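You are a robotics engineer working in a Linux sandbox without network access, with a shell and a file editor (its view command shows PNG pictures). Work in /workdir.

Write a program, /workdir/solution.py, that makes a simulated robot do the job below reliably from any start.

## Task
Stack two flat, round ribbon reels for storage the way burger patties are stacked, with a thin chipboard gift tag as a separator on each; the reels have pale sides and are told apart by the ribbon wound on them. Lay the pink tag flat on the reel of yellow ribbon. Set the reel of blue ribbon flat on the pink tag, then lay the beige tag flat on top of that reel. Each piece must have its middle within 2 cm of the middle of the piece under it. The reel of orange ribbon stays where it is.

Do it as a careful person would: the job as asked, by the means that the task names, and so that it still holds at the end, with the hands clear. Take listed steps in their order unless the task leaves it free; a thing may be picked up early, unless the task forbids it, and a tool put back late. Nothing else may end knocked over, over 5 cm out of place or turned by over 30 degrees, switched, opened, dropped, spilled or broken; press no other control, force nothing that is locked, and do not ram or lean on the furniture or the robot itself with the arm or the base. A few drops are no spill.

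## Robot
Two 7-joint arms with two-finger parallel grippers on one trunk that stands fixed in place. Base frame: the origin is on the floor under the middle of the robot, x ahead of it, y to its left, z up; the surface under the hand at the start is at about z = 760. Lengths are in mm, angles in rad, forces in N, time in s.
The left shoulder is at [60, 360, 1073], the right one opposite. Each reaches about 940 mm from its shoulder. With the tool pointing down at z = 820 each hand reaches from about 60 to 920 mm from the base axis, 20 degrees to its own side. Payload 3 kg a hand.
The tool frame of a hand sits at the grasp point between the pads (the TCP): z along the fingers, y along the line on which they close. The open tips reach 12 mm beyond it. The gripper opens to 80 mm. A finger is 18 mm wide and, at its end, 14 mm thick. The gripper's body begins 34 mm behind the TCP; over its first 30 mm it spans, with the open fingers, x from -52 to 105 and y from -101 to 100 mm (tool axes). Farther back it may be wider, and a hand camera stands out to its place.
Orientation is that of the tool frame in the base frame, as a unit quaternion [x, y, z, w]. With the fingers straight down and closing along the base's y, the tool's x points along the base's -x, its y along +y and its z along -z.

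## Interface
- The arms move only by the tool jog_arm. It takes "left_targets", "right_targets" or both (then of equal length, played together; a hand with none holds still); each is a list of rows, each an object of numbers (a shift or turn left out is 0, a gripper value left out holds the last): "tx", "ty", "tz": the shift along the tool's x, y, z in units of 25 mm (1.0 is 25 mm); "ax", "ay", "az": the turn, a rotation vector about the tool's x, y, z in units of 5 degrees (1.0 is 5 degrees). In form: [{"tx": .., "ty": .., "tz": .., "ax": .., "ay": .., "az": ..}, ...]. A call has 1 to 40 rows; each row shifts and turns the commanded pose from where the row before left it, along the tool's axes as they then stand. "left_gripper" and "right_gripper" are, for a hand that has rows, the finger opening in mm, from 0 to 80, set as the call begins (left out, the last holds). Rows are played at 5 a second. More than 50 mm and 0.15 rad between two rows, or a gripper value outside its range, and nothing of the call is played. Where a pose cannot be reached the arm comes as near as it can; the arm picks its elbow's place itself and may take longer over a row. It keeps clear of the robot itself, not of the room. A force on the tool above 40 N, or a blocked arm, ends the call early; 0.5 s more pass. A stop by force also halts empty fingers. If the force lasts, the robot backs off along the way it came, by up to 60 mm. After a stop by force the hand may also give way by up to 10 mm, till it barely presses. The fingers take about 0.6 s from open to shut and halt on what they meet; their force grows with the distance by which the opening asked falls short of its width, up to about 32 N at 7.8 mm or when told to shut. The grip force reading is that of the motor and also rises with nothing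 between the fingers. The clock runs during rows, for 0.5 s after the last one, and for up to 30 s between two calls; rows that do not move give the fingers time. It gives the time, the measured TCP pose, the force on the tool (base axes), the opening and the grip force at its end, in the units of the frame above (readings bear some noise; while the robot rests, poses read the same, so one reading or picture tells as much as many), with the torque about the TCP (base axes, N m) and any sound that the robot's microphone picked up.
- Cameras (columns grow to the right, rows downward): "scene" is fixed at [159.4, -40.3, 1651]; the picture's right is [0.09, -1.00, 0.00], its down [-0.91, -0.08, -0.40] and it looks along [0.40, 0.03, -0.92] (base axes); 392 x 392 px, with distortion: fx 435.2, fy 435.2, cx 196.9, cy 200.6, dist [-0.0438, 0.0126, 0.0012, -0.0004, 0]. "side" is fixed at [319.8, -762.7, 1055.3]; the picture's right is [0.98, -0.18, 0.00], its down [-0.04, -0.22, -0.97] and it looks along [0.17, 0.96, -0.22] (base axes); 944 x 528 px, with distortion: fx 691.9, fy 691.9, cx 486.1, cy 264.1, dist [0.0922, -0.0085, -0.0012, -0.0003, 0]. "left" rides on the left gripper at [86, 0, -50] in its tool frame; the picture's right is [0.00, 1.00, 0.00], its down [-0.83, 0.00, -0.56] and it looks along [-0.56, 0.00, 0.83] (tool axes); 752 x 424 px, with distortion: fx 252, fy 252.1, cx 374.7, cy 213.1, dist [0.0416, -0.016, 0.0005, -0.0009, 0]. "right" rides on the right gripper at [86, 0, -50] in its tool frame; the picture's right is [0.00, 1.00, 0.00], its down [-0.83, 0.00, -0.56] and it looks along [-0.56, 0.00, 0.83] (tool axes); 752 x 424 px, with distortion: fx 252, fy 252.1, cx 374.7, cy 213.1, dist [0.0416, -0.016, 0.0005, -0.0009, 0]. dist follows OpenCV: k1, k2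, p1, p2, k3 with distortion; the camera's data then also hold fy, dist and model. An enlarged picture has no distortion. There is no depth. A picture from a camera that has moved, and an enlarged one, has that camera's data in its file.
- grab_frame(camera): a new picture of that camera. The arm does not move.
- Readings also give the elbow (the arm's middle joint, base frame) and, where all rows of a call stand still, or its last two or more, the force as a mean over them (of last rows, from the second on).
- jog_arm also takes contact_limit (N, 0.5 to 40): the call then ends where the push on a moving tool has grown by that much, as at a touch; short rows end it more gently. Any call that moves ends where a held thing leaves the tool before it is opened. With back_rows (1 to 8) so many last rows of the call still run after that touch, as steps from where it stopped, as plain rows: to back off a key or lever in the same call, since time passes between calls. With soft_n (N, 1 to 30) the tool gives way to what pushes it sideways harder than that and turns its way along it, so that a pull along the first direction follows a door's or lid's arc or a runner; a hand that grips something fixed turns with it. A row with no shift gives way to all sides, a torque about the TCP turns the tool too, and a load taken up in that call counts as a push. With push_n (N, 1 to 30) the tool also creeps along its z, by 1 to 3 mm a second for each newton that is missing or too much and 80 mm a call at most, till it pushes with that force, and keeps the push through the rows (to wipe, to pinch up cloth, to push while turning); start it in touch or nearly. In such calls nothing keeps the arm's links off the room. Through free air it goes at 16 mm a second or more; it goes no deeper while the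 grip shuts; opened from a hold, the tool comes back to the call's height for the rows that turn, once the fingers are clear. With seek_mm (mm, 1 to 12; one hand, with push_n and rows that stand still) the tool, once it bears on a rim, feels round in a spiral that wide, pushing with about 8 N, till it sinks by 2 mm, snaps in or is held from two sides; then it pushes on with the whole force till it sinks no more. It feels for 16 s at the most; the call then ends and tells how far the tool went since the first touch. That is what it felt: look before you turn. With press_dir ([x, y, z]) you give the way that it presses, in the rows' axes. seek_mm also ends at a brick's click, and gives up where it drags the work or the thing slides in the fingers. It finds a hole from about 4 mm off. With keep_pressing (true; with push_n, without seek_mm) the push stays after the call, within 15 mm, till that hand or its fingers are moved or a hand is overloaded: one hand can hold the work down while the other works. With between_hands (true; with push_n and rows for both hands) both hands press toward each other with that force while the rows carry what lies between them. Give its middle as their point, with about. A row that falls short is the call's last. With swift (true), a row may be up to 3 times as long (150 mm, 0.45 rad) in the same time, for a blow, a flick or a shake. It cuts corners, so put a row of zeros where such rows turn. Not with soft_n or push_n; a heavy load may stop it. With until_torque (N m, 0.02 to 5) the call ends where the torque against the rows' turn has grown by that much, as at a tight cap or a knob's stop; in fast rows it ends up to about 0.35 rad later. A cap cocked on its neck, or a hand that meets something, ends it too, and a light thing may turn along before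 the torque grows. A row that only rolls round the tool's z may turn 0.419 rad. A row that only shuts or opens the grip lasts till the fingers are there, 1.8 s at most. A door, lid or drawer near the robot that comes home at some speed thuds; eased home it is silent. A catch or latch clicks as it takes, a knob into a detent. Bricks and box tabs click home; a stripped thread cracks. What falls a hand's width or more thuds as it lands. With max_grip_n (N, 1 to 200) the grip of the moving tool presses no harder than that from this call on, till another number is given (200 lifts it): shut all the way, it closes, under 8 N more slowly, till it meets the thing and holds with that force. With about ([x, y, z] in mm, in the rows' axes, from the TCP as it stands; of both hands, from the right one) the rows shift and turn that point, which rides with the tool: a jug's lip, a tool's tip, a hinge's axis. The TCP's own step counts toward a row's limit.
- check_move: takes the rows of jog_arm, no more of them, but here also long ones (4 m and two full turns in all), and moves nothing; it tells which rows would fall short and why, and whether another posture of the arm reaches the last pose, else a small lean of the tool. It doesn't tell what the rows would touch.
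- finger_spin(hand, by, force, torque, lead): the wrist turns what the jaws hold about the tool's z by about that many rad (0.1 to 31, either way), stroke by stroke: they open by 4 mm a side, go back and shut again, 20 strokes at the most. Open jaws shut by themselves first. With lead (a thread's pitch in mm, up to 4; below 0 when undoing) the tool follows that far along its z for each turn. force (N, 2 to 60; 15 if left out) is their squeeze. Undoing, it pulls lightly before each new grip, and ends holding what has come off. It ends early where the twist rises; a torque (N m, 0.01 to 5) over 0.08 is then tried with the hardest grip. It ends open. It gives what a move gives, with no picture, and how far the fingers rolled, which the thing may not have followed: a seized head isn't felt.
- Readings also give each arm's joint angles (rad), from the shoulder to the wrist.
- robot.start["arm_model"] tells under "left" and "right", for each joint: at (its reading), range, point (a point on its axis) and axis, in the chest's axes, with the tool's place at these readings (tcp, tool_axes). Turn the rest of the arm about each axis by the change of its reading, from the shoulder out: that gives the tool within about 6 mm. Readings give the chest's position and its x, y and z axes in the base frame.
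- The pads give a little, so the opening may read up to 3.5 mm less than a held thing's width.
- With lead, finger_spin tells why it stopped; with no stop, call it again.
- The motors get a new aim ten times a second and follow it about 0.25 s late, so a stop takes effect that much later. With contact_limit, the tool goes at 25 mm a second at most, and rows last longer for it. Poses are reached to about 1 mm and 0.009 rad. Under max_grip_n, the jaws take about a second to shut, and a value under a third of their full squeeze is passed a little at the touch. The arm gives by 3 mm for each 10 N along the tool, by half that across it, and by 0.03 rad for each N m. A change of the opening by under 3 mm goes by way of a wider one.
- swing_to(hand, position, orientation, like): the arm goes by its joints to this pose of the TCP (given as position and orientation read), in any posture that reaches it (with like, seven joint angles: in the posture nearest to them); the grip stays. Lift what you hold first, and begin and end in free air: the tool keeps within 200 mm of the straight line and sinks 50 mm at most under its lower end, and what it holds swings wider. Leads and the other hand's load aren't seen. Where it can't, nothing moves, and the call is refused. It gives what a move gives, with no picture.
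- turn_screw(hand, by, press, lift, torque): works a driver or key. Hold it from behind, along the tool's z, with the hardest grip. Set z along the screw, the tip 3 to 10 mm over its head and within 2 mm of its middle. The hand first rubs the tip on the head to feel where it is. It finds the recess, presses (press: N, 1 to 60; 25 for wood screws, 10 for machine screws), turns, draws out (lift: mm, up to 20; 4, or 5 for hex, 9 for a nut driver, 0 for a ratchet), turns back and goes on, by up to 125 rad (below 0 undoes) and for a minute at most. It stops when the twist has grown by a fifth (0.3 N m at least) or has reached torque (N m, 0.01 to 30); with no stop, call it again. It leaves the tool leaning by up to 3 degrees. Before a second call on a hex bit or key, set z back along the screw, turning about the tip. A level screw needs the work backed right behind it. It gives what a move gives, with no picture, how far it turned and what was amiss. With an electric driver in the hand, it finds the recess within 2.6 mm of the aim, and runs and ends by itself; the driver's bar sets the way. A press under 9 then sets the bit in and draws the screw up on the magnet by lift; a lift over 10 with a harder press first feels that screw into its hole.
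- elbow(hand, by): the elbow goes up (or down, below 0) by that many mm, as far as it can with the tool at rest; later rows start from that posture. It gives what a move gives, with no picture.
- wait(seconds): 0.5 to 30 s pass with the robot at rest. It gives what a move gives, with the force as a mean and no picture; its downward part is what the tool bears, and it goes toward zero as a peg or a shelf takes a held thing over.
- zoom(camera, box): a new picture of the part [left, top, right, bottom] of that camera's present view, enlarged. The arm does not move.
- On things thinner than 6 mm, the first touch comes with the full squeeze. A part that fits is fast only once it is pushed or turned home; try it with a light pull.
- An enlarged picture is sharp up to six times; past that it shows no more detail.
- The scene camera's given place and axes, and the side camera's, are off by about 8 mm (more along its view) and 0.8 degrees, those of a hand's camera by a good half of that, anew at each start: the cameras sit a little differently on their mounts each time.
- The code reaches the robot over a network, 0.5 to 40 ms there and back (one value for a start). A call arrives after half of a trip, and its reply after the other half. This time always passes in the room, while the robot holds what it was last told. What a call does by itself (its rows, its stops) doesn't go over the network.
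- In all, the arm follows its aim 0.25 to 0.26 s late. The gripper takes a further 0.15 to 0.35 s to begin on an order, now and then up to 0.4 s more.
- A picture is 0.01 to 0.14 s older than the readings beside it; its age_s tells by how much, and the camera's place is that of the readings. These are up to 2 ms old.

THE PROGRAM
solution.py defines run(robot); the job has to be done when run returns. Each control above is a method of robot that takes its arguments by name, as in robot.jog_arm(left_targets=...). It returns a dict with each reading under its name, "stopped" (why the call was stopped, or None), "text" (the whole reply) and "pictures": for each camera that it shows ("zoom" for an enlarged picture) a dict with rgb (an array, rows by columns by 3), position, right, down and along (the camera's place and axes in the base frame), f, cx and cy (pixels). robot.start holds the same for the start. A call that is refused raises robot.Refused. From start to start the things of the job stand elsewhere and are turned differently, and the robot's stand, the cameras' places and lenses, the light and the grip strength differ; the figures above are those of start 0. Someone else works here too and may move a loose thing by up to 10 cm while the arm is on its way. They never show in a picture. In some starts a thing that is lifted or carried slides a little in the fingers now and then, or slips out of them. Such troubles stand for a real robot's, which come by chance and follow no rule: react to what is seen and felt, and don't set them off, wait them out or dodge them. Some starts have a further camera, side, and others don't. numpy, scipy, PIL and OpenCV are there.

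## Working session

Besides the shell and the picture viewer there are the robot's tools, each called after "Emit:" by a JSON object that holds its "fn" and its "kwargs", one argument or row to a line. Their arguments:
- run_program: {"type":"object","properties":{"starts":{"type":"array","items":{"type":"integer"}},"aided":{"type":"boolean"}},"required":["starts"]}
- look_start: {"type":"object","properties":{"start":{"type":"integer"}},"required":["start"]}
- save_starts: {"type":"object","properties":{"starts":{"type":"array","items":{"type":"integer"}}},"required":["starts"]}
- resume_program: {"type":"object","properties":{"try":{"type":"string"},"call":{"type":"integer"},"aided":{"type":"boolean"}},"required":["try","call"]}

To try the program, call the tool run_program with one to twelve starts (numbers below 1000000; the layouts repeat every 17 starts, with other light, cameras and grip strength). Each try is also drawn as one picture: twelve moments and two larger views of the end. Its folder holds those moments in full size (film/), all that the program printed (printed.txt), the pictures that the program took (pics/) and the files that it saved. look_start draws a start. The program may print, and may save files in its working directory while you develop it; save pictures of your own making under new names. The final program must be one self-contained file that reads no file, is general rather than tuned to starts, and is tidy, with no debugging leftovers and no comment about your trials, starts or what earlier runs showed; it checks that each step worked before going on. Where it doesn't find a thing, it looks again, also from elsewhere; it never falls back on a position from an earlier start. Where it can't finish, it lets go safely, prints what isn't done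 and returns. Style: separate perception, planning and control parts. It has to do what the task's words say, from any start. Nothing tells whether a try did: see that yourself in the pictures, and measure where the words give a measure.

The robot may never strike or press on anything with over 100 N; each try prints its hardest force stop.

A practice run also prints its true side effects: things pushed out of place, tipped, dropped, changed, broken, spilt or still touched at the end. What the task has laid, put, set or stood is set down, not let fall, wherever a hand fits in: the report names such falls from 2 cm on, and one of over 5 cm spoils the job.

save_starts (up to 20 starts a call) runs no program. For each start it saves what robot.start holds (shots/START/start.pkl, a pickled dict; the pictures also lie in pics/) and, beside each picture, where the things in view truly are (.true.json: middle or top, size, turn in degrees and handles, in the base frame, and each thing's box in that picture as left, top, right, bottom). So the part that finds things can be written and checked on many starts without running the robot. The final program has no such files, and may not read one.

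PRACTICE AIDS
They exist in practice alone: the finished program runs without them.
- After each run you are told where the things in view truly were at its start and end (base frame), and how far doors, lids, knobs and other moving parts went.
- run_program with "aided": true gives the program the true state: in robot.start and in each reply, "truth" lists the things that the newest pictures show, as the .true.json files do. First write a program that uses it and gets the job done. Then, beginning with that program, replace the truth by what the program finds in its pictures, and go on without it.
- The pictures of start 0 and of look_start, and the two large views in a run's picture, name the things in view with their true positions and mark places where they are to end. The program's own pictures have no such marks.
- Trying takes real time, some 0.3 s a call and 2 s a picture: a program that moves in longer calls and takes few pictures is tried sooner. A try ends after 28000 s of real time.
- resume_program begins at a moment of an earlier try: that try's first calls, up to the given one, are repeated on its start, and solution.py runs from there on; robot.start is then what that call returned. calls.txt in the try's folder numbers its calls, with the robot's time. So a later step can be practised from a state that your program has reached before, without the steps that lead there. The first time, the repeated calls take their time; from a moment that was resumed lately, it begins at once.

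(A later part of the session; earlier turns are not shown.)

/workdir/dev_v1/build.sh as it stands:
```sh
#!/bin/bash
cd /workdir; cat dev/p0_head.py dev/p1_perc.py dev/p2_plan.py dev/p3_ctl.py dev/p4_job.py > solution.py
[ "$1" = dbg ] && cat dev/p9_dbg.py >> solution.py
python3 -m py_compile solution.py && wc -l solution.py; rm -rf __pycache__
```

```bash
cd /workdir; cat > dev/brief.sh <<'E'
#!/bin/bash
grep -vE "^      t[0-9.]+ [lr] n[0-9]+ \[[^]]*\] y-?[0-9]+ w[0-9.]+ f[0-9.]+ +[mcp]? *(touch)? *(TRUE \[\(6[16]5, -[34][27]0, 769, -90, 0\)\])?$" runs/$1/trace.txt | grep -v "^      {<\|target .* {}$\|survey ()" | sed -E 's/ +/ /g' | cut -c1-170
E
chmod +x dev/brief.sh; dev/brief.sh 009_start33 | awk '/FORCED pink/{f=1} f' | grep -v "inspect\|held\|still_there\|target\|camera_err\|calibrate" | head -120
```

```text
Setback FORCED pink (20, 42)
 t68.0 l n1 [526.1 -45.6 787.1] y-67 w66.3 f0.1 m TRUE [(526, -46, 777, -66, 24)]
Setback: the pink tag was let go.
>> look_closer (pink)
 leaning <pink [526.8 -45.8 779.1] y295 t23.6 q0.99>
>> push_flat (left,<pink [526.8 -45.8 779.1] y295 t23.6 q0.99>)
 t98.7 l n25 [566.8 -44.8 760.1] y-116 w0.0 f29.3 c touch TRUE [(621, -77, 761, -31, 0)]
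Setback: the pink tag was leaning and has been pushed aside.
>> look_closer (pink)
>> carry_onto (right,pink,yellow)
 t168.0 r n5 [622. -76.2 786.9] y150 w55.5 f11.6 TRUE [(621, -76, 788, -31, 0)]
 t172.8 r n18 [599.8 -75.2 787.1] y70 w55.5 f12.3 TRUE [(600, -74, 788, -111, 0)]
>> set_down (right,[505.4 -87.9],780.00,0.00)
 t177.0 r n6 [506.1 -87.3 786.8] y70 w55.5 f12.1 TRUE [(506, -86, 788, -111, 1)]
 t178.9 r n10 [504.6 -87.7 780.1] y70 w55.5 f11.7 c touch TRUE [(505, -87, 781, -111, 1)]
 t180.1 r n1 [505. -87.5 781.5] y70 w55.5 f12.2 TRUE [(505, -87, 782, -111, 1)]
 t181.2 r n1 [505.5 -87.2 781.5] y70 w66.2 f0.0 m TRUE [(506, -86, 781, -111, 0)]
>> check_layer (right,pink)
 layers (<yellow [506.8 -86.2 780. ] y0 t0.0 q0.91>)
>> carry_onto (right,blue,pink)
 t212.9 r n1 [ 543. -240.2 764.4] y23 w74.3 f17.3 m TRUE [(543, -240, 770, -57, 0)]
 t215.7 r n7 [ 543. -240.3 804.8] y23 w74.3 f17.3 TRUE [(543, -240, 810, -57, 0)]
 t217.8 r n8 [ 545.1 -174.8 804.4] y-7 w74.3 f17.1 TRUE [(545, -175, 809, -87, 1)]
 t223.9 r n4 [ 500.5 -134.7 804.1] y-7 w74.3 f17.5 TRUE [(501, -135, 809, -87, 1)]
Setback FORCED blue (-5, -47)
 t225.0 r n1 [ 500.6 -134.8 804.1] y-7 w80.0 f0.1 m TRUE [(500, -141, 784, -86, 24), (506, -92, 794, -112, 24)]
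Setback: the blue reel was let go.
>> look_closer (blue)
>> push_flat (right,<blue [ 500.7 -145.3 794.5] y-0 t23.6 q0.99>)
 t253.0 r n24 [ 489.1 -151.4 760.9] y84 w0.0 f20.1 c touch TRUE [(557, -112, 784, -141, 122), (541, -168, 769, -116, 0)]
 t255.1 r n8 [ 480.2 -150. 831.3] y84 w0.0 f20.1 TRUE [(506, -86, 769, 20, 0), (558, -114, 783, -146, 124)]
Setback: the blue reel was leaning and has been pushed aside.
>> look_closer (blue)
>> look_closer (pink)
 leaning None
 leaning None
 leaning None
 leaning <pink [ 559.6 -113.7 785.2] y210 t53.6 q0.86>
>> push_flat (right,<pink [ 559.6 -113.7 785.2] y210 t53.6 q0.86>)
 t362.2 r n70 [488.3 -80.5 779.8] y72 w0.0 f27.1 c touch TRUE [(558, -114, 783, -146, 125)]
 t363.0 r n1 [488.4 -80.7 780.8] y72 w0.0 f27.3 TRUE [(558, -114, 783, -146, 124)]
 t368.3 r n24 [ 601.7 -119.1 780.3] y72 w0.0 f26.7 c TRUE [(563, -121, 776, -155, 161), (542, -169, 769, -118, 0), (503, -82, 769, 20, 0)]
Setback: the pink tag was leaning and has been pushed aside.
>> look_closer (pink)
 leaning <pink [ 564.4 -122.5 778.6] y207 t17.6 q0.82>
 leaning None
>> push_flat (right,<pink [ 564.4 -122.5 778.6] y207 t17.6 q0.82>)
 t422.6 r n25 [533.4 -89.3 761. ] y63 w0.2 f28.0 c TRUE [(483, -105, 761, -108, 180), (433, -56, 769, 4, 0), (542, -169, 769, -117, 0)]
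Setback: the pink tag was leaning and has been pushed aside.
>> look_closer (pink)
>> carry_onto (right,pink,yellow)
>> slide_clear (right,<pink [ 483.4 -105.1 762.7] y252 t0.7 q1.00>)
 t468.4 r n25 [ 483.3 -105.1 762. ] y136 w7.9 f0.1 c touch TRUE [(483, -105, 761, -109, 180)]
 t473.6 r n23 [556. -61.2 761.7] y136 w7.9 f0.3 p TRUE [(526, -81, 761, -109, 180)]
 t492.6 r n1 [527.6 -80.1 760.1] y71 w55.5 f12.1 m TRUE [(527, -81, 761, -109, 180)]
 t495.0 r n5 [526.6 -80.7 786.9] y71 w55.5 f12.3 TRUE [(526, -82, 788, -109, 179)]
 t497.5 r n6 [529.9 -72.4 786.7] y51 w55.5 f11.8 TRUE [(529, -73, 788, -129, 180)]
>> set_down (right,[433.2 -55.2],780.00,0.00)
 t503.0 r n6 [432.3 -54.9 786.9] y51 w55.5 f12.0 TRUE [(431, -56, 788, -129, 180)]
 t505.0 r n10 [432.1 -55.1 779.7] y51 w55.5 f12.1 c touch TRUE [(431, -56, 781, -129, 180)]
 t505.7 r n1 [432.4 -54.9 780.8] y51 w55.5 f11.9 TRUE [(431, -56, 782, -129, 180)]
 t507.2 r n1 [432.4 -54.8 780.7] y51 w66.0 f0.0 m TRUE [(431, -56, 781, -129, 180)]
>> check_layer (right,pink)
 layers (<yellow [433.8 -56.2 780. ] y0 t0.0 q0.90>)
>> carry_onto (right,blue,pink)
 t523.8 r n1 [ 542.6 -169.6 763.4] y30 w73.6 f19.7 m TRUE [(542, -170, 770, -117, 0)]
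Setback: the blue reel slipped out of the fingers.
>> look_closer (blue)
>> look_closer (pink)
 layers (<yellow [433.8 -55.8 780. ] y0 t0.0 q0.88>)
>> carry_onto (right,blue,pink)
Setback: the blue reel slipped out of the fingers.
>> look_closer (blue)
>> look_closer (pink)
 layers (<yellow [433.8 -55.7 780. ] y0 t0.0 q0.89>)
>> carry_onto (right,blue,pink)
 t628.5 r n1 [ 540.6 -171.1 764.4] y30 w72.2 f18.9 m TRUE [(540, -171, 770, -120, 0)]
Setback: the blue reel slipped out of the fingers.
>> look_closer (blue)
>> look_closer (pink)
 layers (<yellow [432.7 -56.1 780. ] y0 t0.0 q0.90>)
>> carry_onto (right,blue,pink)
 t676.9 r n1 [ 541.9 -170.2 764.3] y30 w71.5 f18.8 m TRUE [(542, -170, 770, -122, 0)]
 t679.7 r n7 [ 542.4 -170.9 804.1] y30 w71.2 f18.4 TRUE [(542, -171, 809, -122, 1)]
 t681.0 r n4 [ 504.7 -119.8 803.6] y20 w71.2 f18.1 TRUE [(504, -120, 809, -132, 0)]
>> set_down (right,[432. -55.9],782.20,4.30)
 t686.6 r n6 [432.3 -55.2 803.7] y20 w71.2 f18.7 TRUE [(432, -55, 809, -132, 0)]
 t690.2 r n18 [432.3 -55. 786.5] y20 w71.2 f18.1 c touch TRUE [(432, -55, 792, -132, 0), (431, -56, 780, -129, 180)]
 t691.1 r n1 [432.3 -54.9 786.5] y20 w80.1 f0.1 m TRUE [(431, -56, 781, -129, 180)]
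>> check_layer (right,blue)
 layers (<pink [432.6 -56.1 782.2] y230 t0.0 q0.90>,<yellow [432.6 -57.1 780. ] y0 t0.0 q0.81>)
>> carry_onto (left,beige,blue)
>> slide_clear (left,<beige [677.7 198.6 762.7] y270 t0.4 q0.97>)
 t719.2 l n10 [649.7 197.9 761.9] y-90 w8.3 f0.1 p TRUE [(652, 199, 761, -89, 0)]
 t732.9 l n1 [652.7 199. 760.2] y-90 w55.7 f12.0 m TRUE [(653, 199, 761, -89, 0)]
 t735.8 l n8 [652.7 199.9 809.5] y-89 w55.7 f12.1 TRUE [(653, 200, 810, -89, 1)]
Setback: the beige tag slipped out of the fingers.
>> look_closer (beige)
>> look_closer (blue)
 layers (<pink [431.4 -55.4 782.2] y230 t0.0 q0.88>,<yellow [433.4 -56.4 780. ] y0 t0.0 q0.80>)
>> carry_onto (left,beige,blue)
 t803.9 l n8 [594.2 112.7 809.4] y-65 w55.2 f12.2 TRUE [(594, 113, 810, -65, 1)]
 t806.4 l n10 [511.3 1. 809.2] y-24 w55.2 f12.3 TRUE [(511, 1, 809, -24, 0), (615, -370, 769, -90, 0)]
 t810.7 l n5 [432.8 -10.4 809.7] y-24 w55.2 f11.7 TRUE [(433, -10, 810, -24, 1)]
Setback FORCED beige (0, 46)
 t811.8 l n1 [433.1 -10.5 809.2] y-24 w66.2 f0.1 m TRUE [(490, 104, 36, -18, 53)]
Setback: the beige tag was let go.
>> look_closer (beige)
 t813.0 l n3 [433.1 -10.1 829.8] y-24 w66.2 f0.0 TRUE [(557, 129, 1, -1, 0)]
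 leaning None
 leaning None
 leaning None
 leaning None
 leaning None
 leaning None
>> look_closer (blue)
 layers (<pink [431.6 -55.4 782.2] y230 t0.0 q0.88>,<yellow [433.6 -56.4 780. ] y0 t0.0 q0.83>)
>> look_closer (pink)
 leaning None
 leaning None
```

```bash
cd /workdir; dev/brief.sh 009_start7 | awk '/FORCED blue/{f=1} f' | uniq -c | head -50
```

```text
      1 Setback FORCED blue (-5, -47)
      1  t294.5 r n1 [635. -90.4 804.4] y-41 w80.0 f0.0 m TRUE [(641, -50, 795, -59, 26), (637, -97, 784, -21, 26)]
      1 Setback: the blue reel was let go.
      1 >> look_closer (blue)
      1  leaning <blue [ 635.2 -101.9 794.6] y0 t25.6 q0.98>
      1  inspect (right,blue,1.22) -> <blue [ 635.2 -101.9 794.6] y0 t25.6 q0.98>
      1 >> push_flat (right,<blue [ 635.2 -101.9 794.6] y0 t25.6 q0.98>)
      1  t323.9 r n24 [ 591.9 -105.6 760. ] y84 w0.0 f26.6 c touch TRUE [(655, -114, 781, -36, 18), (643, -51, 790, -60, 18)]
      1 Setback: the blue reel was leaning and has been pushed aside.
      1 >> look_closer (blue)
      1  inspect (right,blue,1.14) -> <blue [ 653.8 -116.7 791.8] y-0 t17.9 q1.00>
      1 >> push_flat (right,<blue [ 653.8 -116.7 791.8] y-0 t17.9 q1.00>)
      1  t352.1 r n24 [ 656.7 -121.1 760.7] y100 w0.3 f26.3 c touch TRUE [(598, -60, 776, -43, 31), (605, -135, 769, -23, 0)]
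      1 Setback: the blue reel was leaning and has been pushed aside.
      1 >> look_closer (blue)
      1  inspect (right,blue,1.20) -> <blue [ 603. -135.5 780.5] y-0 t0.6 q1.00>
      1 >> look_closer (pink)
      6  leaning None
      1 Not found: the pink tag.
      1 >> look_closer (pink)
      6  leaning None
      1 Not found: the pink tag.
      1 Not done: the pink tag is not seen lying centred on the yellow reel.
      1 Not done: the blue reel is not seen lying centred on the pink tag.
      1 Not done: the beige tag is not seen lying centred on the blue reel.
```

```bash
cd /workdir && ls && ls dev runs && wc -l dev/p*.py && cat dev/build.sh && cat dev/p0_head.py
```

```text
dev
dev_v1
m1.png
m2.png
m_hand_a.png
m_hand_b.png
m_scene.png
pics
runs
shots
solution.py
start0
tools_list.py
dev:
brief.sh
build.sh
ctl0.py
io0.py
mont.py
p0_head.py
p1_perc.py
p2_plan.py
p3_ctl.py
p4_job.py
p9_dbg.py
p9_force.py
prof.py
rows.json
summ.py
t1.py
t1b.py
t2.py
t3.py
t4.py
t5.py
t6.py
t7.py
tagfeat.pkl
tagset.pkl

runs:
002_start0
004_start16
005_start1
005_start16
006_start13
006_start14
006_start2
006_start4
006_start6
006_start8
007_start13
007_start3
007_start6
007_start8
008_start14
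008_start3
009_start33
009_start7
  113 dev/p0_head.py
  374 dev/p1_perc.py
  191 dev/p2_plan.py
  164 dev/p3_ctl.py
  392 dev/p4_job.py
   54 dev/p9_dbg.py
   15 dev/p9_force.py
    7 dev/prof.py
 1310 total
#!/bin/bash
cd /workdir; cat dev/p0_head.py dev/p1_perc.py dev/p2_plan.py dev/p3_ctl.py dev/p4_job.py > solution.py
for x in "$@"; do cat dev/p9_$x.py >> solution.py; done
python3 -m py_compile solution.py && wc -l solution.py; rm -rf __pycache__
"""Stack pink tag, blue reel and beige tag on the reel of yellow ribbon.

Parts: the pieces' shapes, perception (hand cameras), planning (grasps, routes,
free places), control (one arm's moves) and the job that ties them together.
Lengths are in mm and angles in rad, in the base frame unless said otherwise.
"""
import copy
import itertools
from dataclasses import dataclass, replace

import cv2
import numpy as np
from scipy import ndimage
from scipy.optimize import least_squares
from scipy.spatial.transform import Rotation

# ------------------------------------------------------------------- shapes

TABLE_Z = 760.0
WORK_AREA = (340.0, 860.0, -640.0, 680.0)   # x from, x to, y from, y to
REEL_RADIUS, RIBBON_RADIUS, RING_RADIUS, BORE_RADIUS = 38.0, 36.0, 12.0, 8.0
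TAG_CORNERS = np.array([[44, -13], [44, 13], [30, 28], [-44, 28], [-44, -28], [30, -28]], float)
TAG_HOLE = np.array([35.3, 0.0])
THICKNESS = {"reel": 20.0, "tag": 2.2}
KIND = {"yellow": "reel", "blue": "reel", "orange": "reel", "pink": "tag", "beige": "tag"}
UP = np.array([0.0, 0.0, 1.0])


def heading(angle):
    return np.stack([np.cos(angle), np.sin(angle)], -1)


def bearing(vector):
    return float(np.arctan2(vector[1], vector[0]))


def wrap(angle):
    return (angle + np.pi) % (2 * np.pi) - np.pi


def turned(points, yaw):
    return np.asarray(points) @ np.array([heading(yaw), heading(yaw + np.pi / 2)])


def circle(count):
    return heading(np.arange(count) * 2 * np.pi / count)


def grid(x_from, x_to, y_from, y_to, step):
    axes = [np.linspace(a, b, int((b - a) / step) + 1) for a, b in ((x_from, x_to), (y_from, y_to))]
    return np.stack(np.meshgrid(*axes), -1).reshape(-1, 2)


def tag_outline():
    """Points along a tag's edges, their outward normals and the edge each lies on."""
    points, normals, edges = [], [], []
    for edge, (a, b) in enumerate(zip(TAG_CORNERS, np.roll(TAG_CORNERS, -1, 0))):
        length = np.linalg.norm(b - a)
        along = (b - a) / length
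        for distance in np.linspace(3, length - 3, int(length / 3)):
            points.append(a + distance * along)
            normals.append([along[1], -along[0]])
            edges.append(edge)
    return np.array(points), np.array(normals), np.array(edges)


def reel_outline():
    """The same for a reel's top side: its rim (edge 0) and its hub ring (edge 1)."""
    rim, ring = circle(56), circle(32)
    return (np.vstack([rim * REEL_RADIUS, ring * RING_RADIUS]), np.vstack([rim, ring]),
            np.repeat([0, 1], [len(rim), len(ring)]))


OUTLINE = {"tag": tag_outline(), "reel": reel_outline()}


@dataclass
class Piece:
    """A reel or a tag, given by the middle and the attitude of its top side."""
    kind: str
    top: np.ndarray
    yaw: float = 0.0
    lean: tuple = (0.0, 0.0)     # rotation vector about the base's x and y
    colour: str = ""
    quality: float = 0.0

    @property
    def xy(self):
        return self.top[:2]

    @property
    def bottom(self):
        return self.top[2] - THICKNESS[self.kind]

    @property
    def tilt(self):
        return float(np.hypot(*self.lean))

    @property
    def axes(self):
        return (Rotation.from_rotvec([*self.lean, 0]) * Rotation.from_rotvec(self.yaw * UP)).as_matrix()

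    def place(self, points):
        """Base coordinates of points that are given in the plane of the top side."""
        return self.top + np.asarray(points) @ self.axes[:, :2].T

    def distance_to(self, points):
        """Level distance of points from the piece's footprint (0 inside it)."""
        local = turned(points - self.xy, -self.yaw)
        if self.kind == "reel":
            return np.maximum(np.linalg.norm(local, axis=-1) - REEL_RADIUS, 0)
        return np.linalg.norm(np.maximum(np.abs(local) - np.abs(TAG_CORNERS).max(0), 0), axis=-1)
```

```bash
cd /workdir && cat dev/p1_perc.py
```

```text
# --------------------------------------------------------------- perception

# Log colours become brightness, red-green and yellow-blue, so shade barely alters the last two.
OPPONENT = np.array([[1 / 3, 1 / 3, 1 / 3], [1, -1, 0], [0, 1, -1]], np.float32)
EDGE_WEIGHTS = np.array([1.0, 1.0, 0.7], np.float32)
POSSIBLE, LIKELY, SURE = 0.58, 0.7, 0.85    # grades of a find, as the share of its outline that lies on edges


class View:
    """One picture with its camera; `shift` corrects the camera's given place."""

    def __init__(self, picture, shift=(0.0, 0.0, 0.0)):
        self.origin = np.asarray(picture["position"], float) + shift
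        self.axes = np.array([picture[name] for name in ("right", "down", "along")], float)
        self.focal = np.array([picture["f"], picture.get("fy", picture["f"])])
        self.centre = np.array([picture["cx"], picture["cy"]])
        self.dist = picture.get("dist", np.zeros(5))
        self.image = np.log(np.asarray(picture["rgb"], np.float32) + 6) @ OPPONENT.T
        self.image[:2] = self.image[-2:] = self.image[:, :14] = self.image[:, -14:] = np.nan
        self.wood = self.wood_colour()

    def wood_colour(self):
        """The table's colour: the median of the brighter part of the work area."""
        colours = self.from_above(WORK_AREA, TABLE_Z, 6.0)[0].reshape(-1, 3)
        colours = colours[np.isfinite(colours[:, 0])]
        if len(colours):
            colours = colours[colours[:, 0] > np.percentile(colours[:, 0], 85) - 0.45]
        return median_colour(colours)

    def levelled(self, pivot, slope):
        """The same picture in a frame in which a sloping plane through `pivot` is level."""
        view = copy.copy(self)
        view.origin = pivot + slope.inv().apply(self.origin - pivot)
        view.axes = self.axes @ slope.as_matrix()
        return view

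    def project(self, points):
        local = (points - self.origin) @ self.axes.T
        depth = np.maximum(local[..., 2], 1e-3)
        x, y = local[..., 0] / depth, local[..., 1] / depth
        k1, k2, p1, p2, k3 = self.dist
        r2 = x * x + y * y
        gain = 1 + r2 * (k1 + r2 * (k2 + r2 * k3))
        bent = np.stack([x * gain + 2 * p1 * x * y + p2 * (r2 + 2 * x * x),
                         y * gain + 2 * p2 * x * y + p1 * (r2 + 2 * y * y)], -1)
        return np.where((r2 < 2.5)[..., None], bent * self.focal + self.centre, -1e3)

    def sample(self, points):
        """Colours at base points; NaN where the picture does not show them."""
        pixels = self.project(points).astype(np.float32)
        grid = pixels if pixels.ndim == 3 else pixels.reshape(-1, 1, 2)
        colours = cv2.remap(self.image, grid, None, cv2.INTER_LINEAR,
                            borderMode=cv2.BORDER_CONSTANT, borderValue=(np.nan,) * 3)
        return colours.reshape(points.shape)

    def from_above(self, area, z, cell):
        """A level patch at height z as a map, and each cell's base point."""
        x, y = np.meshgrid(np.arange(area[0], area[1], cell), np.arange(area[2], area[3], cell))
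        points = np.stack([x, y, np.full_like(x, z)], -1)
        return self.sample(points), points

    def pixel_size(self, point):
        return float(np.linalg.norm(point - self.origin) / self.focal[0])


def square(xy, half):
    return xy[0] - half, xy[0] + half, xy[1] - half, xy[1] + half


def median_colour(colours):
    colours = colours.reshape(-1, 3)
    colours = colours[np.isfinite(colours[:, 0])]
    return np.median(colours, 0) if len(colours) else np.full(3, np.nan)


def contrast(view, piece, inner, outer):
    """How the colour at some points of a piece's top side differs from that at others."""
    return median_colour(view.sample(piece.place(inner))) - median_colour(view.sample(piece.place(outer)))


def peaks(score, floor, count, spacing):
    """Indices of the best local maxima of a map."""
    found = np.argwhere((score == ndimage.maximum_filter(score, spacing)) & (score > floor))
    return [tuple(index) for index in sorted(found, key=lambda index: -score[tuple(index)])[:count]]


def reel_candidates(view, area, z):
    """Places where a dark bore lies in an even, pale disc."""
    cell = 1.5
    colours, points = view.from_above(area, z, cell)
    seen = np.isfinite(colours[..., 0]).astype(np.float32)
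    light = np.nan_to_num(colours[..., 0])
    radius = np.hypot(*np.mgrid[-20:21, -20:21]) * cell

    def mean(values, inner, outer):
        kernel = ((radius >= inner) & (radius <= outer)).astype(np.float32)
        share = cv2.filter2D(seen, -1, kernel / kernel.sum())
        return cv2.filter2D(values, -1, kernel / kernel.sum()) / np.maximum(share, 1e-3)

    side = mean(light, 15, 29)
    spread = np.sqrt(np.maximum(mean(light * light, 15, 29) - side * side, 0))
    score = (side - mean(light, 0, 6) - 1.5 * spread) * ndimage.minimum_filter(seen, 15)
    return [Piece("reel", points[index]) for index in peaks(score, 0.1, 6, 21)]


def tag_candidates(view, area, z):
    """Poses at which the edges in the picture run along a tag's outline."""
    cell, reach = 2.0, 28
    colours, points = view.from_above(area, z, cell / 2)
    gy, gx = np.gradient(cv2.GaussianBlur(colours * EDGE_WEIGHTS, (5, 5), 0.9), axis=(0, 1))
    xx, yy, xy = (np.nan_to_num((a * b).sum(-1)) for a, b in ((gx, gx), (gy, gy), (gx, gy)))
    norm = xx + yy + 0.014 ** 2

    def coarse(values):
        return cv2.GaussianBlur(values, (0, 0), 1.2)[::2, ::2]

    cos2, sin2, busy = coarse((xx - yy) / norm), coarse(2 * xy / norm), coarse((xx + yy) / norm)
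    outline, normals, edges = OUTLINE["tag"]
    weights = np.bincount(edges)[edges] ** -0.5
    weights /= weights.sum()

    def gather(values, offsets, gains):
        kernel = np.zeros((2 * reach + 1,) * 2, np.float32)
        cells = np.rint(offsets / cell).astype(int) + reach
        np.add.at(kernel, (cells[:, 1], cells[:, 0]), gains)
        return cv2.filter2D(values, -1, kernel, borderType=cv2.BORDER_CONSTANT)

    yaws = np.radians(np.arange(0, 360, 6))
    scores = []
    for yaw in yaws:
        offsets = turned(outline, yaw)
        angle = 2 * (np.arctan2(normals[:, 1], normals[:, 0]) + yaw)
        scores.append(gather(cos2, offsets, weights * np.cos(angle))
                      + gather(sin2, offsets, weights * np.sin(angle))
                      - gather(busy, 0.6 * offsets, 0.6 * weights))
    best, which = np.max(scores, 0), np.argmax(scores, 0)
    return [Piece("tag", points[::2, ::2][index], yaws[which[index]])
            for index in peaks(best, 0.12, 6, 11)]


def best_of(pieces):
    """The best match among finds that are made one by one; a sure one ends the search."""
    best = None
    for piece in pieces:
        if piece and (best is None or piece.quality > best.quality):
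            best = piece
        if best and best.quality > SURE:
            break
    return best


def edge_offsets(view, piece, window, prefer_near=True):
    """For each outline point, how far outward the clearest edge lies (NaN if none is seen)."""
    outline, normals, edges = OUTLINE[piece.kind]
    pixel = view.pixel_size(piece.top)
    step = 0.3 * pixel
    count = int(window / step) + 2
    offsets = np.arange(-count, count + 1) * step
    across = outline[:, None] + offsets[None, :, None] * normals[:, None]
    tangents = (normals @ [[0, 1], [-1, 0]])[:, None]
    profiles = np.mean([view.sample(piece.place(across + slide * tangents))
                        for slide in (-1.4, -0.7, 0.0, 0.7, 1.4)], 0)
    seen = np.isfinite(profiles).all((1, 2))
    slopes = ndimage.gaussian_filter1d(np.nan_to_num(profiles) * EDGE_WEIGHTS, 2.0, 1, order=1, mode="nearest")
    strength = np.linalg.norm(slopes, axis=-1)
    if piece.kind == "reel":     # the ring's outer edge is where its tint fades; the bore's is stronger
        tint = np.nan_to_num(contrast(view, piece, circle(24) * 10.5, circle(24) * 17))
        strength[edges == 1] = np.maximum(-slopes[edges == 1, :, 1:] @ tint[1:], 0)
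    before, at, after = strength[:, :-2], strength[:, 1:-1], strength[:, 2:]
    crests = offsets[1:-1] + 0.5 * step * (after - before) / np.maximum(2 * at - before - after, 1e-9)
    merit = at * (at >= np.maximum(before, after)) * np.exp(-0.5 * prefer_near * (offsets[1:-1] / window) ** 2)
    return np.where(seen & merit.any(1), crests[np.arange(len(merit)), np.argmax(merit, 1)], np.nan)


def match_quality(view, piece):
    """The share of an outline that lies on edges; a reel's rim may have the ribbon's edge beside it."""
    edges, unit = OUTLINE[piece.kind][2], max(view.pixel_size(piece.top), 1.0)
    is_reel = piece.kind == "reel"
    offsets = edge_offsets(view, piece, (3 if is_reel else 4) * unit, prefer_near=is_reel)
    agree = np.where(np.isfinite(offsets), np.abs(offsets) < 0.9 * unit, 0.4)
    return float(np.mean([agree[edges == edge].mean() for edge in np.unique(edges)]))


def fit_outline(view, guess, lean_slack=0.003):
    """Move a guessed piece until its outline lies on the edges in the picture."""
    outline, normals, edges = OUTLINE[guess.kind]
    pixel = view.pixel_size(guess.top)
    slack = np.array([50, 50, 8, 0.5 if guess.kind == "tag" else 1e-3, lean_slack, lean_slack])

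    def moved(change):
        dx, dy, dz, turn, *lean = change * slack
        return replace(guess, top=guess.top + [dx, dy, dz], yaw=guess.yaw + turn,
                       lean=tuple(np.add(guess.lean, lean)))

    def misfit(change, rays, used):
        piece = moved(change)
        eye, sight = (view.origin - piece.top) @ piece.axes, rays @ piece.axes
        hits = eye[:2] - eye[2] * sight[:, :2] / sight[:, 2:]
        errors = ((hits - outline[used]) * normals[used]).sum(1) / (0.7 * pixel)
        return np.concatenate([np.sign(errors) * np.sqrt(np.log1p(errors ** 2)), change])

    def settle(windows):
        change = np.zeros(6)
        for window in windows:
            offsets = edge_offsets(view, moved(change), max(window, 1.6 * pixel))
            used = np.isfinite(offsets)
            if used.mean() < 0.45:
                return None
            rays = moved(change).place(outline + offsets[:, None] * normals)[used] - view.origin
            change = least_squares(misfit, change, args=(rays, used), method="lm", xtol=1e-4, ftol=1e-4).x
        return replace(moved(change), quality=match_quality(view, moved(change)))

    # A wide search mends a poor guess; a narrow one is not drawn off by a stronger edge close by.
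    return best_of(map(settle, ((4.5, 3.0, 2.0), (1.6, 1.6))))


def ribbon_colour(tint):
    """The ribbon's name for colours taken relative to a pale or wooden surface ("" for none)."""
    red, yellow = tint[..., 1], tint[..., 2]
    return np.select([(red < -0.08) & (yellow < -0.1), (red > 0.12) & (red > 0.36 * yellow) & (yellow > 0.05),
                      (yellow > 0.2) & (red < 0.3 * yellow)], ["blue", "orange", "yellow"], "")


def card_colour(tint):
    """A tag's name for colours taken relative to the wood ("" for none)."""
    red, yellow = tint[..., 1], tint[..., 2]
    return np.select([(red > 0.03) & (red - yellow > 0.19), (np.abs(red) < 0.07) & (np.abs(yellow) < 0.13)],
                     ["pink", "beige"], "")


def facing_arc(view, xy, spread, count):
    """Unit vectors from a reel's axis to the side of it that faces the camera."""
    return heading(bearing(view.origin[:2] - xy) + np.linspace(-spread, spread, count))


def name_reel(view, reel):
    """The colour of a reel's ribbon, which its hub ring repeats; "" if it is no reel."""
    side = circle(24) * 17
    ring = str(ribbon_colour(contrast(view, reel, circle(24) * 10.5, side)))
    if not contrast(view, reel, circle(12) * 4, side)[0] < -0.25 or reel.quality < POSSIBLE:
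        return ""
    arc = facing_arc(view, reel.xy, 0.6, 15) * RIBBON_RADIUS
    wound = np.array([[*(reel.xy + point), reel.bottom + height] for point in arc for height in (5, 8, 11)])
    ribbon = str(ribbon_colour(median_colour(view.sample(wound)) - median_colour(view.sample(reel.place(side)))))
    eye = view.origin - reel.top
    seen_from_aside = np.hypot(*eye[:2]) - REEL_RADIUS > 0.3 * eye[2]
    return ribbon if ring and ribbon and seen_from_aside and reel.tilt < 0.1 else ring


def name_tag(view, tag):
    """A tag's colour, judged against the wood; "" if it is no tag."""
    hole = median_colour(view.sample(tag.place(TAG_HOLE + circle(8) * 1.5)))
    steps = np.linalg.norm(view.sample(tag.place(TAG_HOLE + circle(8) * 5.8)) - hole, axis=1)
    spots = grid(-39, 27, -22, 22, 5.5)
    face = view.sample(tag.place(spots))
    seen = np.isfinite(face[:, 0])
    if (steps > 0.08).sum() < 7 or seen.mean() < 0.3:
        return ""
    ramp = np.column_stack([np.ones(len(spots)), spots])[seen]
    blotches = np.linalg.norm(face[seen] - ramp @ np.linalg.lstsq(ramp, face[seen], rcond=None)[0], axis=1)
    colour = str(card_colour(median_colour(face) - view.wood))
    doubtful = colour == "beige" and np.percentile(blotches, 90) > 0.2    # a reel's side is beige too
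    return colour if tag.quality > (0.8 if doubtful else POSSIBLE) else ""


CANDIDATES = {"reel": reel_candidates, "tag": tag_candidates}
NAME = {"reel": name_reel, "tag": name_tag}


def find_pieces(view, kind, area, bottom, lean_slack=0.003):
    """The pieces of a kind that lie in an area at about the given height, by colour."""
    found = {}
    for guess in CANDIDATES[kind](view, area, bottom + THICKNESS[kind]):
        piece = fit_outline(view, guess, lean_slack=lean_slack)
        colour = NAME[kind](view, piece) if piece else ""
        if colour and (colour not in found or piece.quality > found[colour].quality):
            found[colour] = replace(piece, colour=colour)
    return found


def find_leaning(view, colour, near, support):
    """A piece near a given place that slopes from the rim of a reel down to the table."""
    def attempt(direction, angle):
        pivot = support.top + [*(REEL_RADIUS * heading(direction)), 0]
        lean = angle * heading(direction + np.pi / 2)
        slope = Rotation.from_rotvec([*lean, 0])
        area = square(pivot[:2] + 25 * heading(direction), 100)
        piece = find_pieces(view.levelled(pivot, slope), KIND[colour], area, pivot[2], 0.12).get(colour)
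        return piece and replace(piece, top=pivot + slope.apply(piece.top - pivot), lean=tuple(lean + piece.lean))

    best = best_of(attempt(bearing(near - support.xy) + aside, angle)
                   for aside in np.radians([0, -25, 25, -50, 50]) for angle in np.radians([24, 14, 36, 50]))
    return best if best and best.quality > 0.75 else None


def is_still_there(view, piece):
    again = fit_outline(view, piece)
    return bool(again and NAME[piece.kind](view, again) == piece.colour
                and np.linalg.norm(again.xy - piece.xy) < 2.5)


def find_covered_reel(view, colour, covers, bottom):
    """A reel that lies under other pieces, found by the lower edge of its ribbon."""
    cell, reach, near = 1.0, 46, covers[-1].xy
    colours, points = view.from_above(square(near, 45 + reach), bottom + 1.0, cell)
    ribbon = (ribbon_colour(colours - view.wood) == colour).astype(np.float32)
    kernel = np.zeros((2 * reach + 1,) * 2, np.float32)
    arc = facing_arc(view, near, 1.0, 60)
    for depth in (-3.5, -2.5, -1.5, -0.5, 0.5, 1.5, 2.5, 3.5):
        cells = np.rint(arc * (RIBBON_RADIUS + depth) / cell).astype(int) + reach
        np.add.at(kernel, (cells[:, 1], cells[:, 0]), -np.sign(depth) / (4 * len(arc)))
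    score = cv2.filter2D(ribbon, -1, kernel, borderType=cv2.BORDER_CONSTANT)
    best = np.unravel_index(np.argmax(score), score.shape)
    if score[best] < 0.25:
        return None
    return Piece("reel", np.append(points[best][:2], bottom + THICKNESS["reel"]),
                 colour=colour, quality=float(score[best]))


def find_covered_tag(view, colour, covers, bottom):
    """A tag that lies under other pieces, found by the parts of it that stick out."""
    cell, reach = 1.0, 54
    colours, points = view.from_above(square(covers[-1].xy, 35 + reach), bottom + THICKNESS["tag"], cell)
    evidence = np.where(card_colour(colours - view.wood) == colour, 1, -1) * np.isfinite(colours[..., 0])
    for cover in covers:
        for z in np.linspace(cover.bottom, cover.top[2], 3):
            on_ray = points + (view.origin - points) * (z - points[..., 2:]) / (view.origin[2] - points[..., 2:])
            evidence[cover.distance_to(on_ray[..., :2]) < 1] = 0
    yaws, scores = np.radians(np.arange(0, 360, 5)), []
    for yaw in yaws:
        shape = np.zeros((2 * reach + 1,) * 2, np.float32)
        cv2.fillConvexPoly(shape, np.rint(turned(TAG_CORNERS, yaw) / cell).astype(np.int32) + reach, 1.0)
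        scores.append(cv2.filter2D(evidence.astype(np.float32), -1, shape)[reach:-reach, reach:-reach])
    turn, *best = np.unravel_index(np.argmax(scores), np.shape(scores))
    explained, shown = np.max(scores), (evidence > 0).sum()
    if explained * cell ** 2 < 100 or explained < 0.5 * shown:
        return None
    return Piece("tag", points[reach:-reach, reach:-reach][tuple(best)], yaws[turn],
                 colour=colour, quality=float(explained / shown))


def find_layers(view, piece, layers):
    """What a view shows of the layers under a piece, which are given as (colour, height) from the top down."""
    covers = [piece]
    for colour, bottom in layers:
        finder = find_covered_reel if KIND[colour] == "reel" else find_covered_tag
        under = finder(view, colour, covers, bottom)
        if under:
            covers.append(under)
    return covers[1:]


class ClutterMap:
    """Where dark things such as a cutting mat lie on the wood; newer views overrule older."""
    CELL = 2.0

    def __init__(self):
        self.cells = np.zeros((int((WORK_AREA[3] - WORK_AREA[2]) / self.CELL),
                               int((WORK_AREA[1] - WORK_AREA[0]) / self.CELL)), bool)

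    def update(self, view, table_z):
        colours, points = view.from_above(WORK_AREA, table_z + 2.0, self.CELL)
        tint = colours - view.wood
        dark = ndimage.binary_closing((tint[..., 0] < -0.4) & (tint[..., 1] < -0.08), iterations=2)
        clear_of_fingers = np.isfinite(tint[..., 0]) & (view.project(points)[..., 1] < 1.25 * view.centre[1])
        seen = ndimage.binary_erosion(clear_of_fingers, iterations=3)
        self.cells[seen] = ndimage.binary_opening(dark, iterations=2)[seen]

    def covers(self, points):
        column, row = np.rint((points - [WORK_AREA[0], WORK_AREA[2]]) / self.CELL).astype(int).T
        inside = (row >= 0) & (row < self.cells.shape[0]) & (column >= 0) & (column < self.cells.shape[1])
        return ~inside | self.cells[row * inside, column * inside]
```

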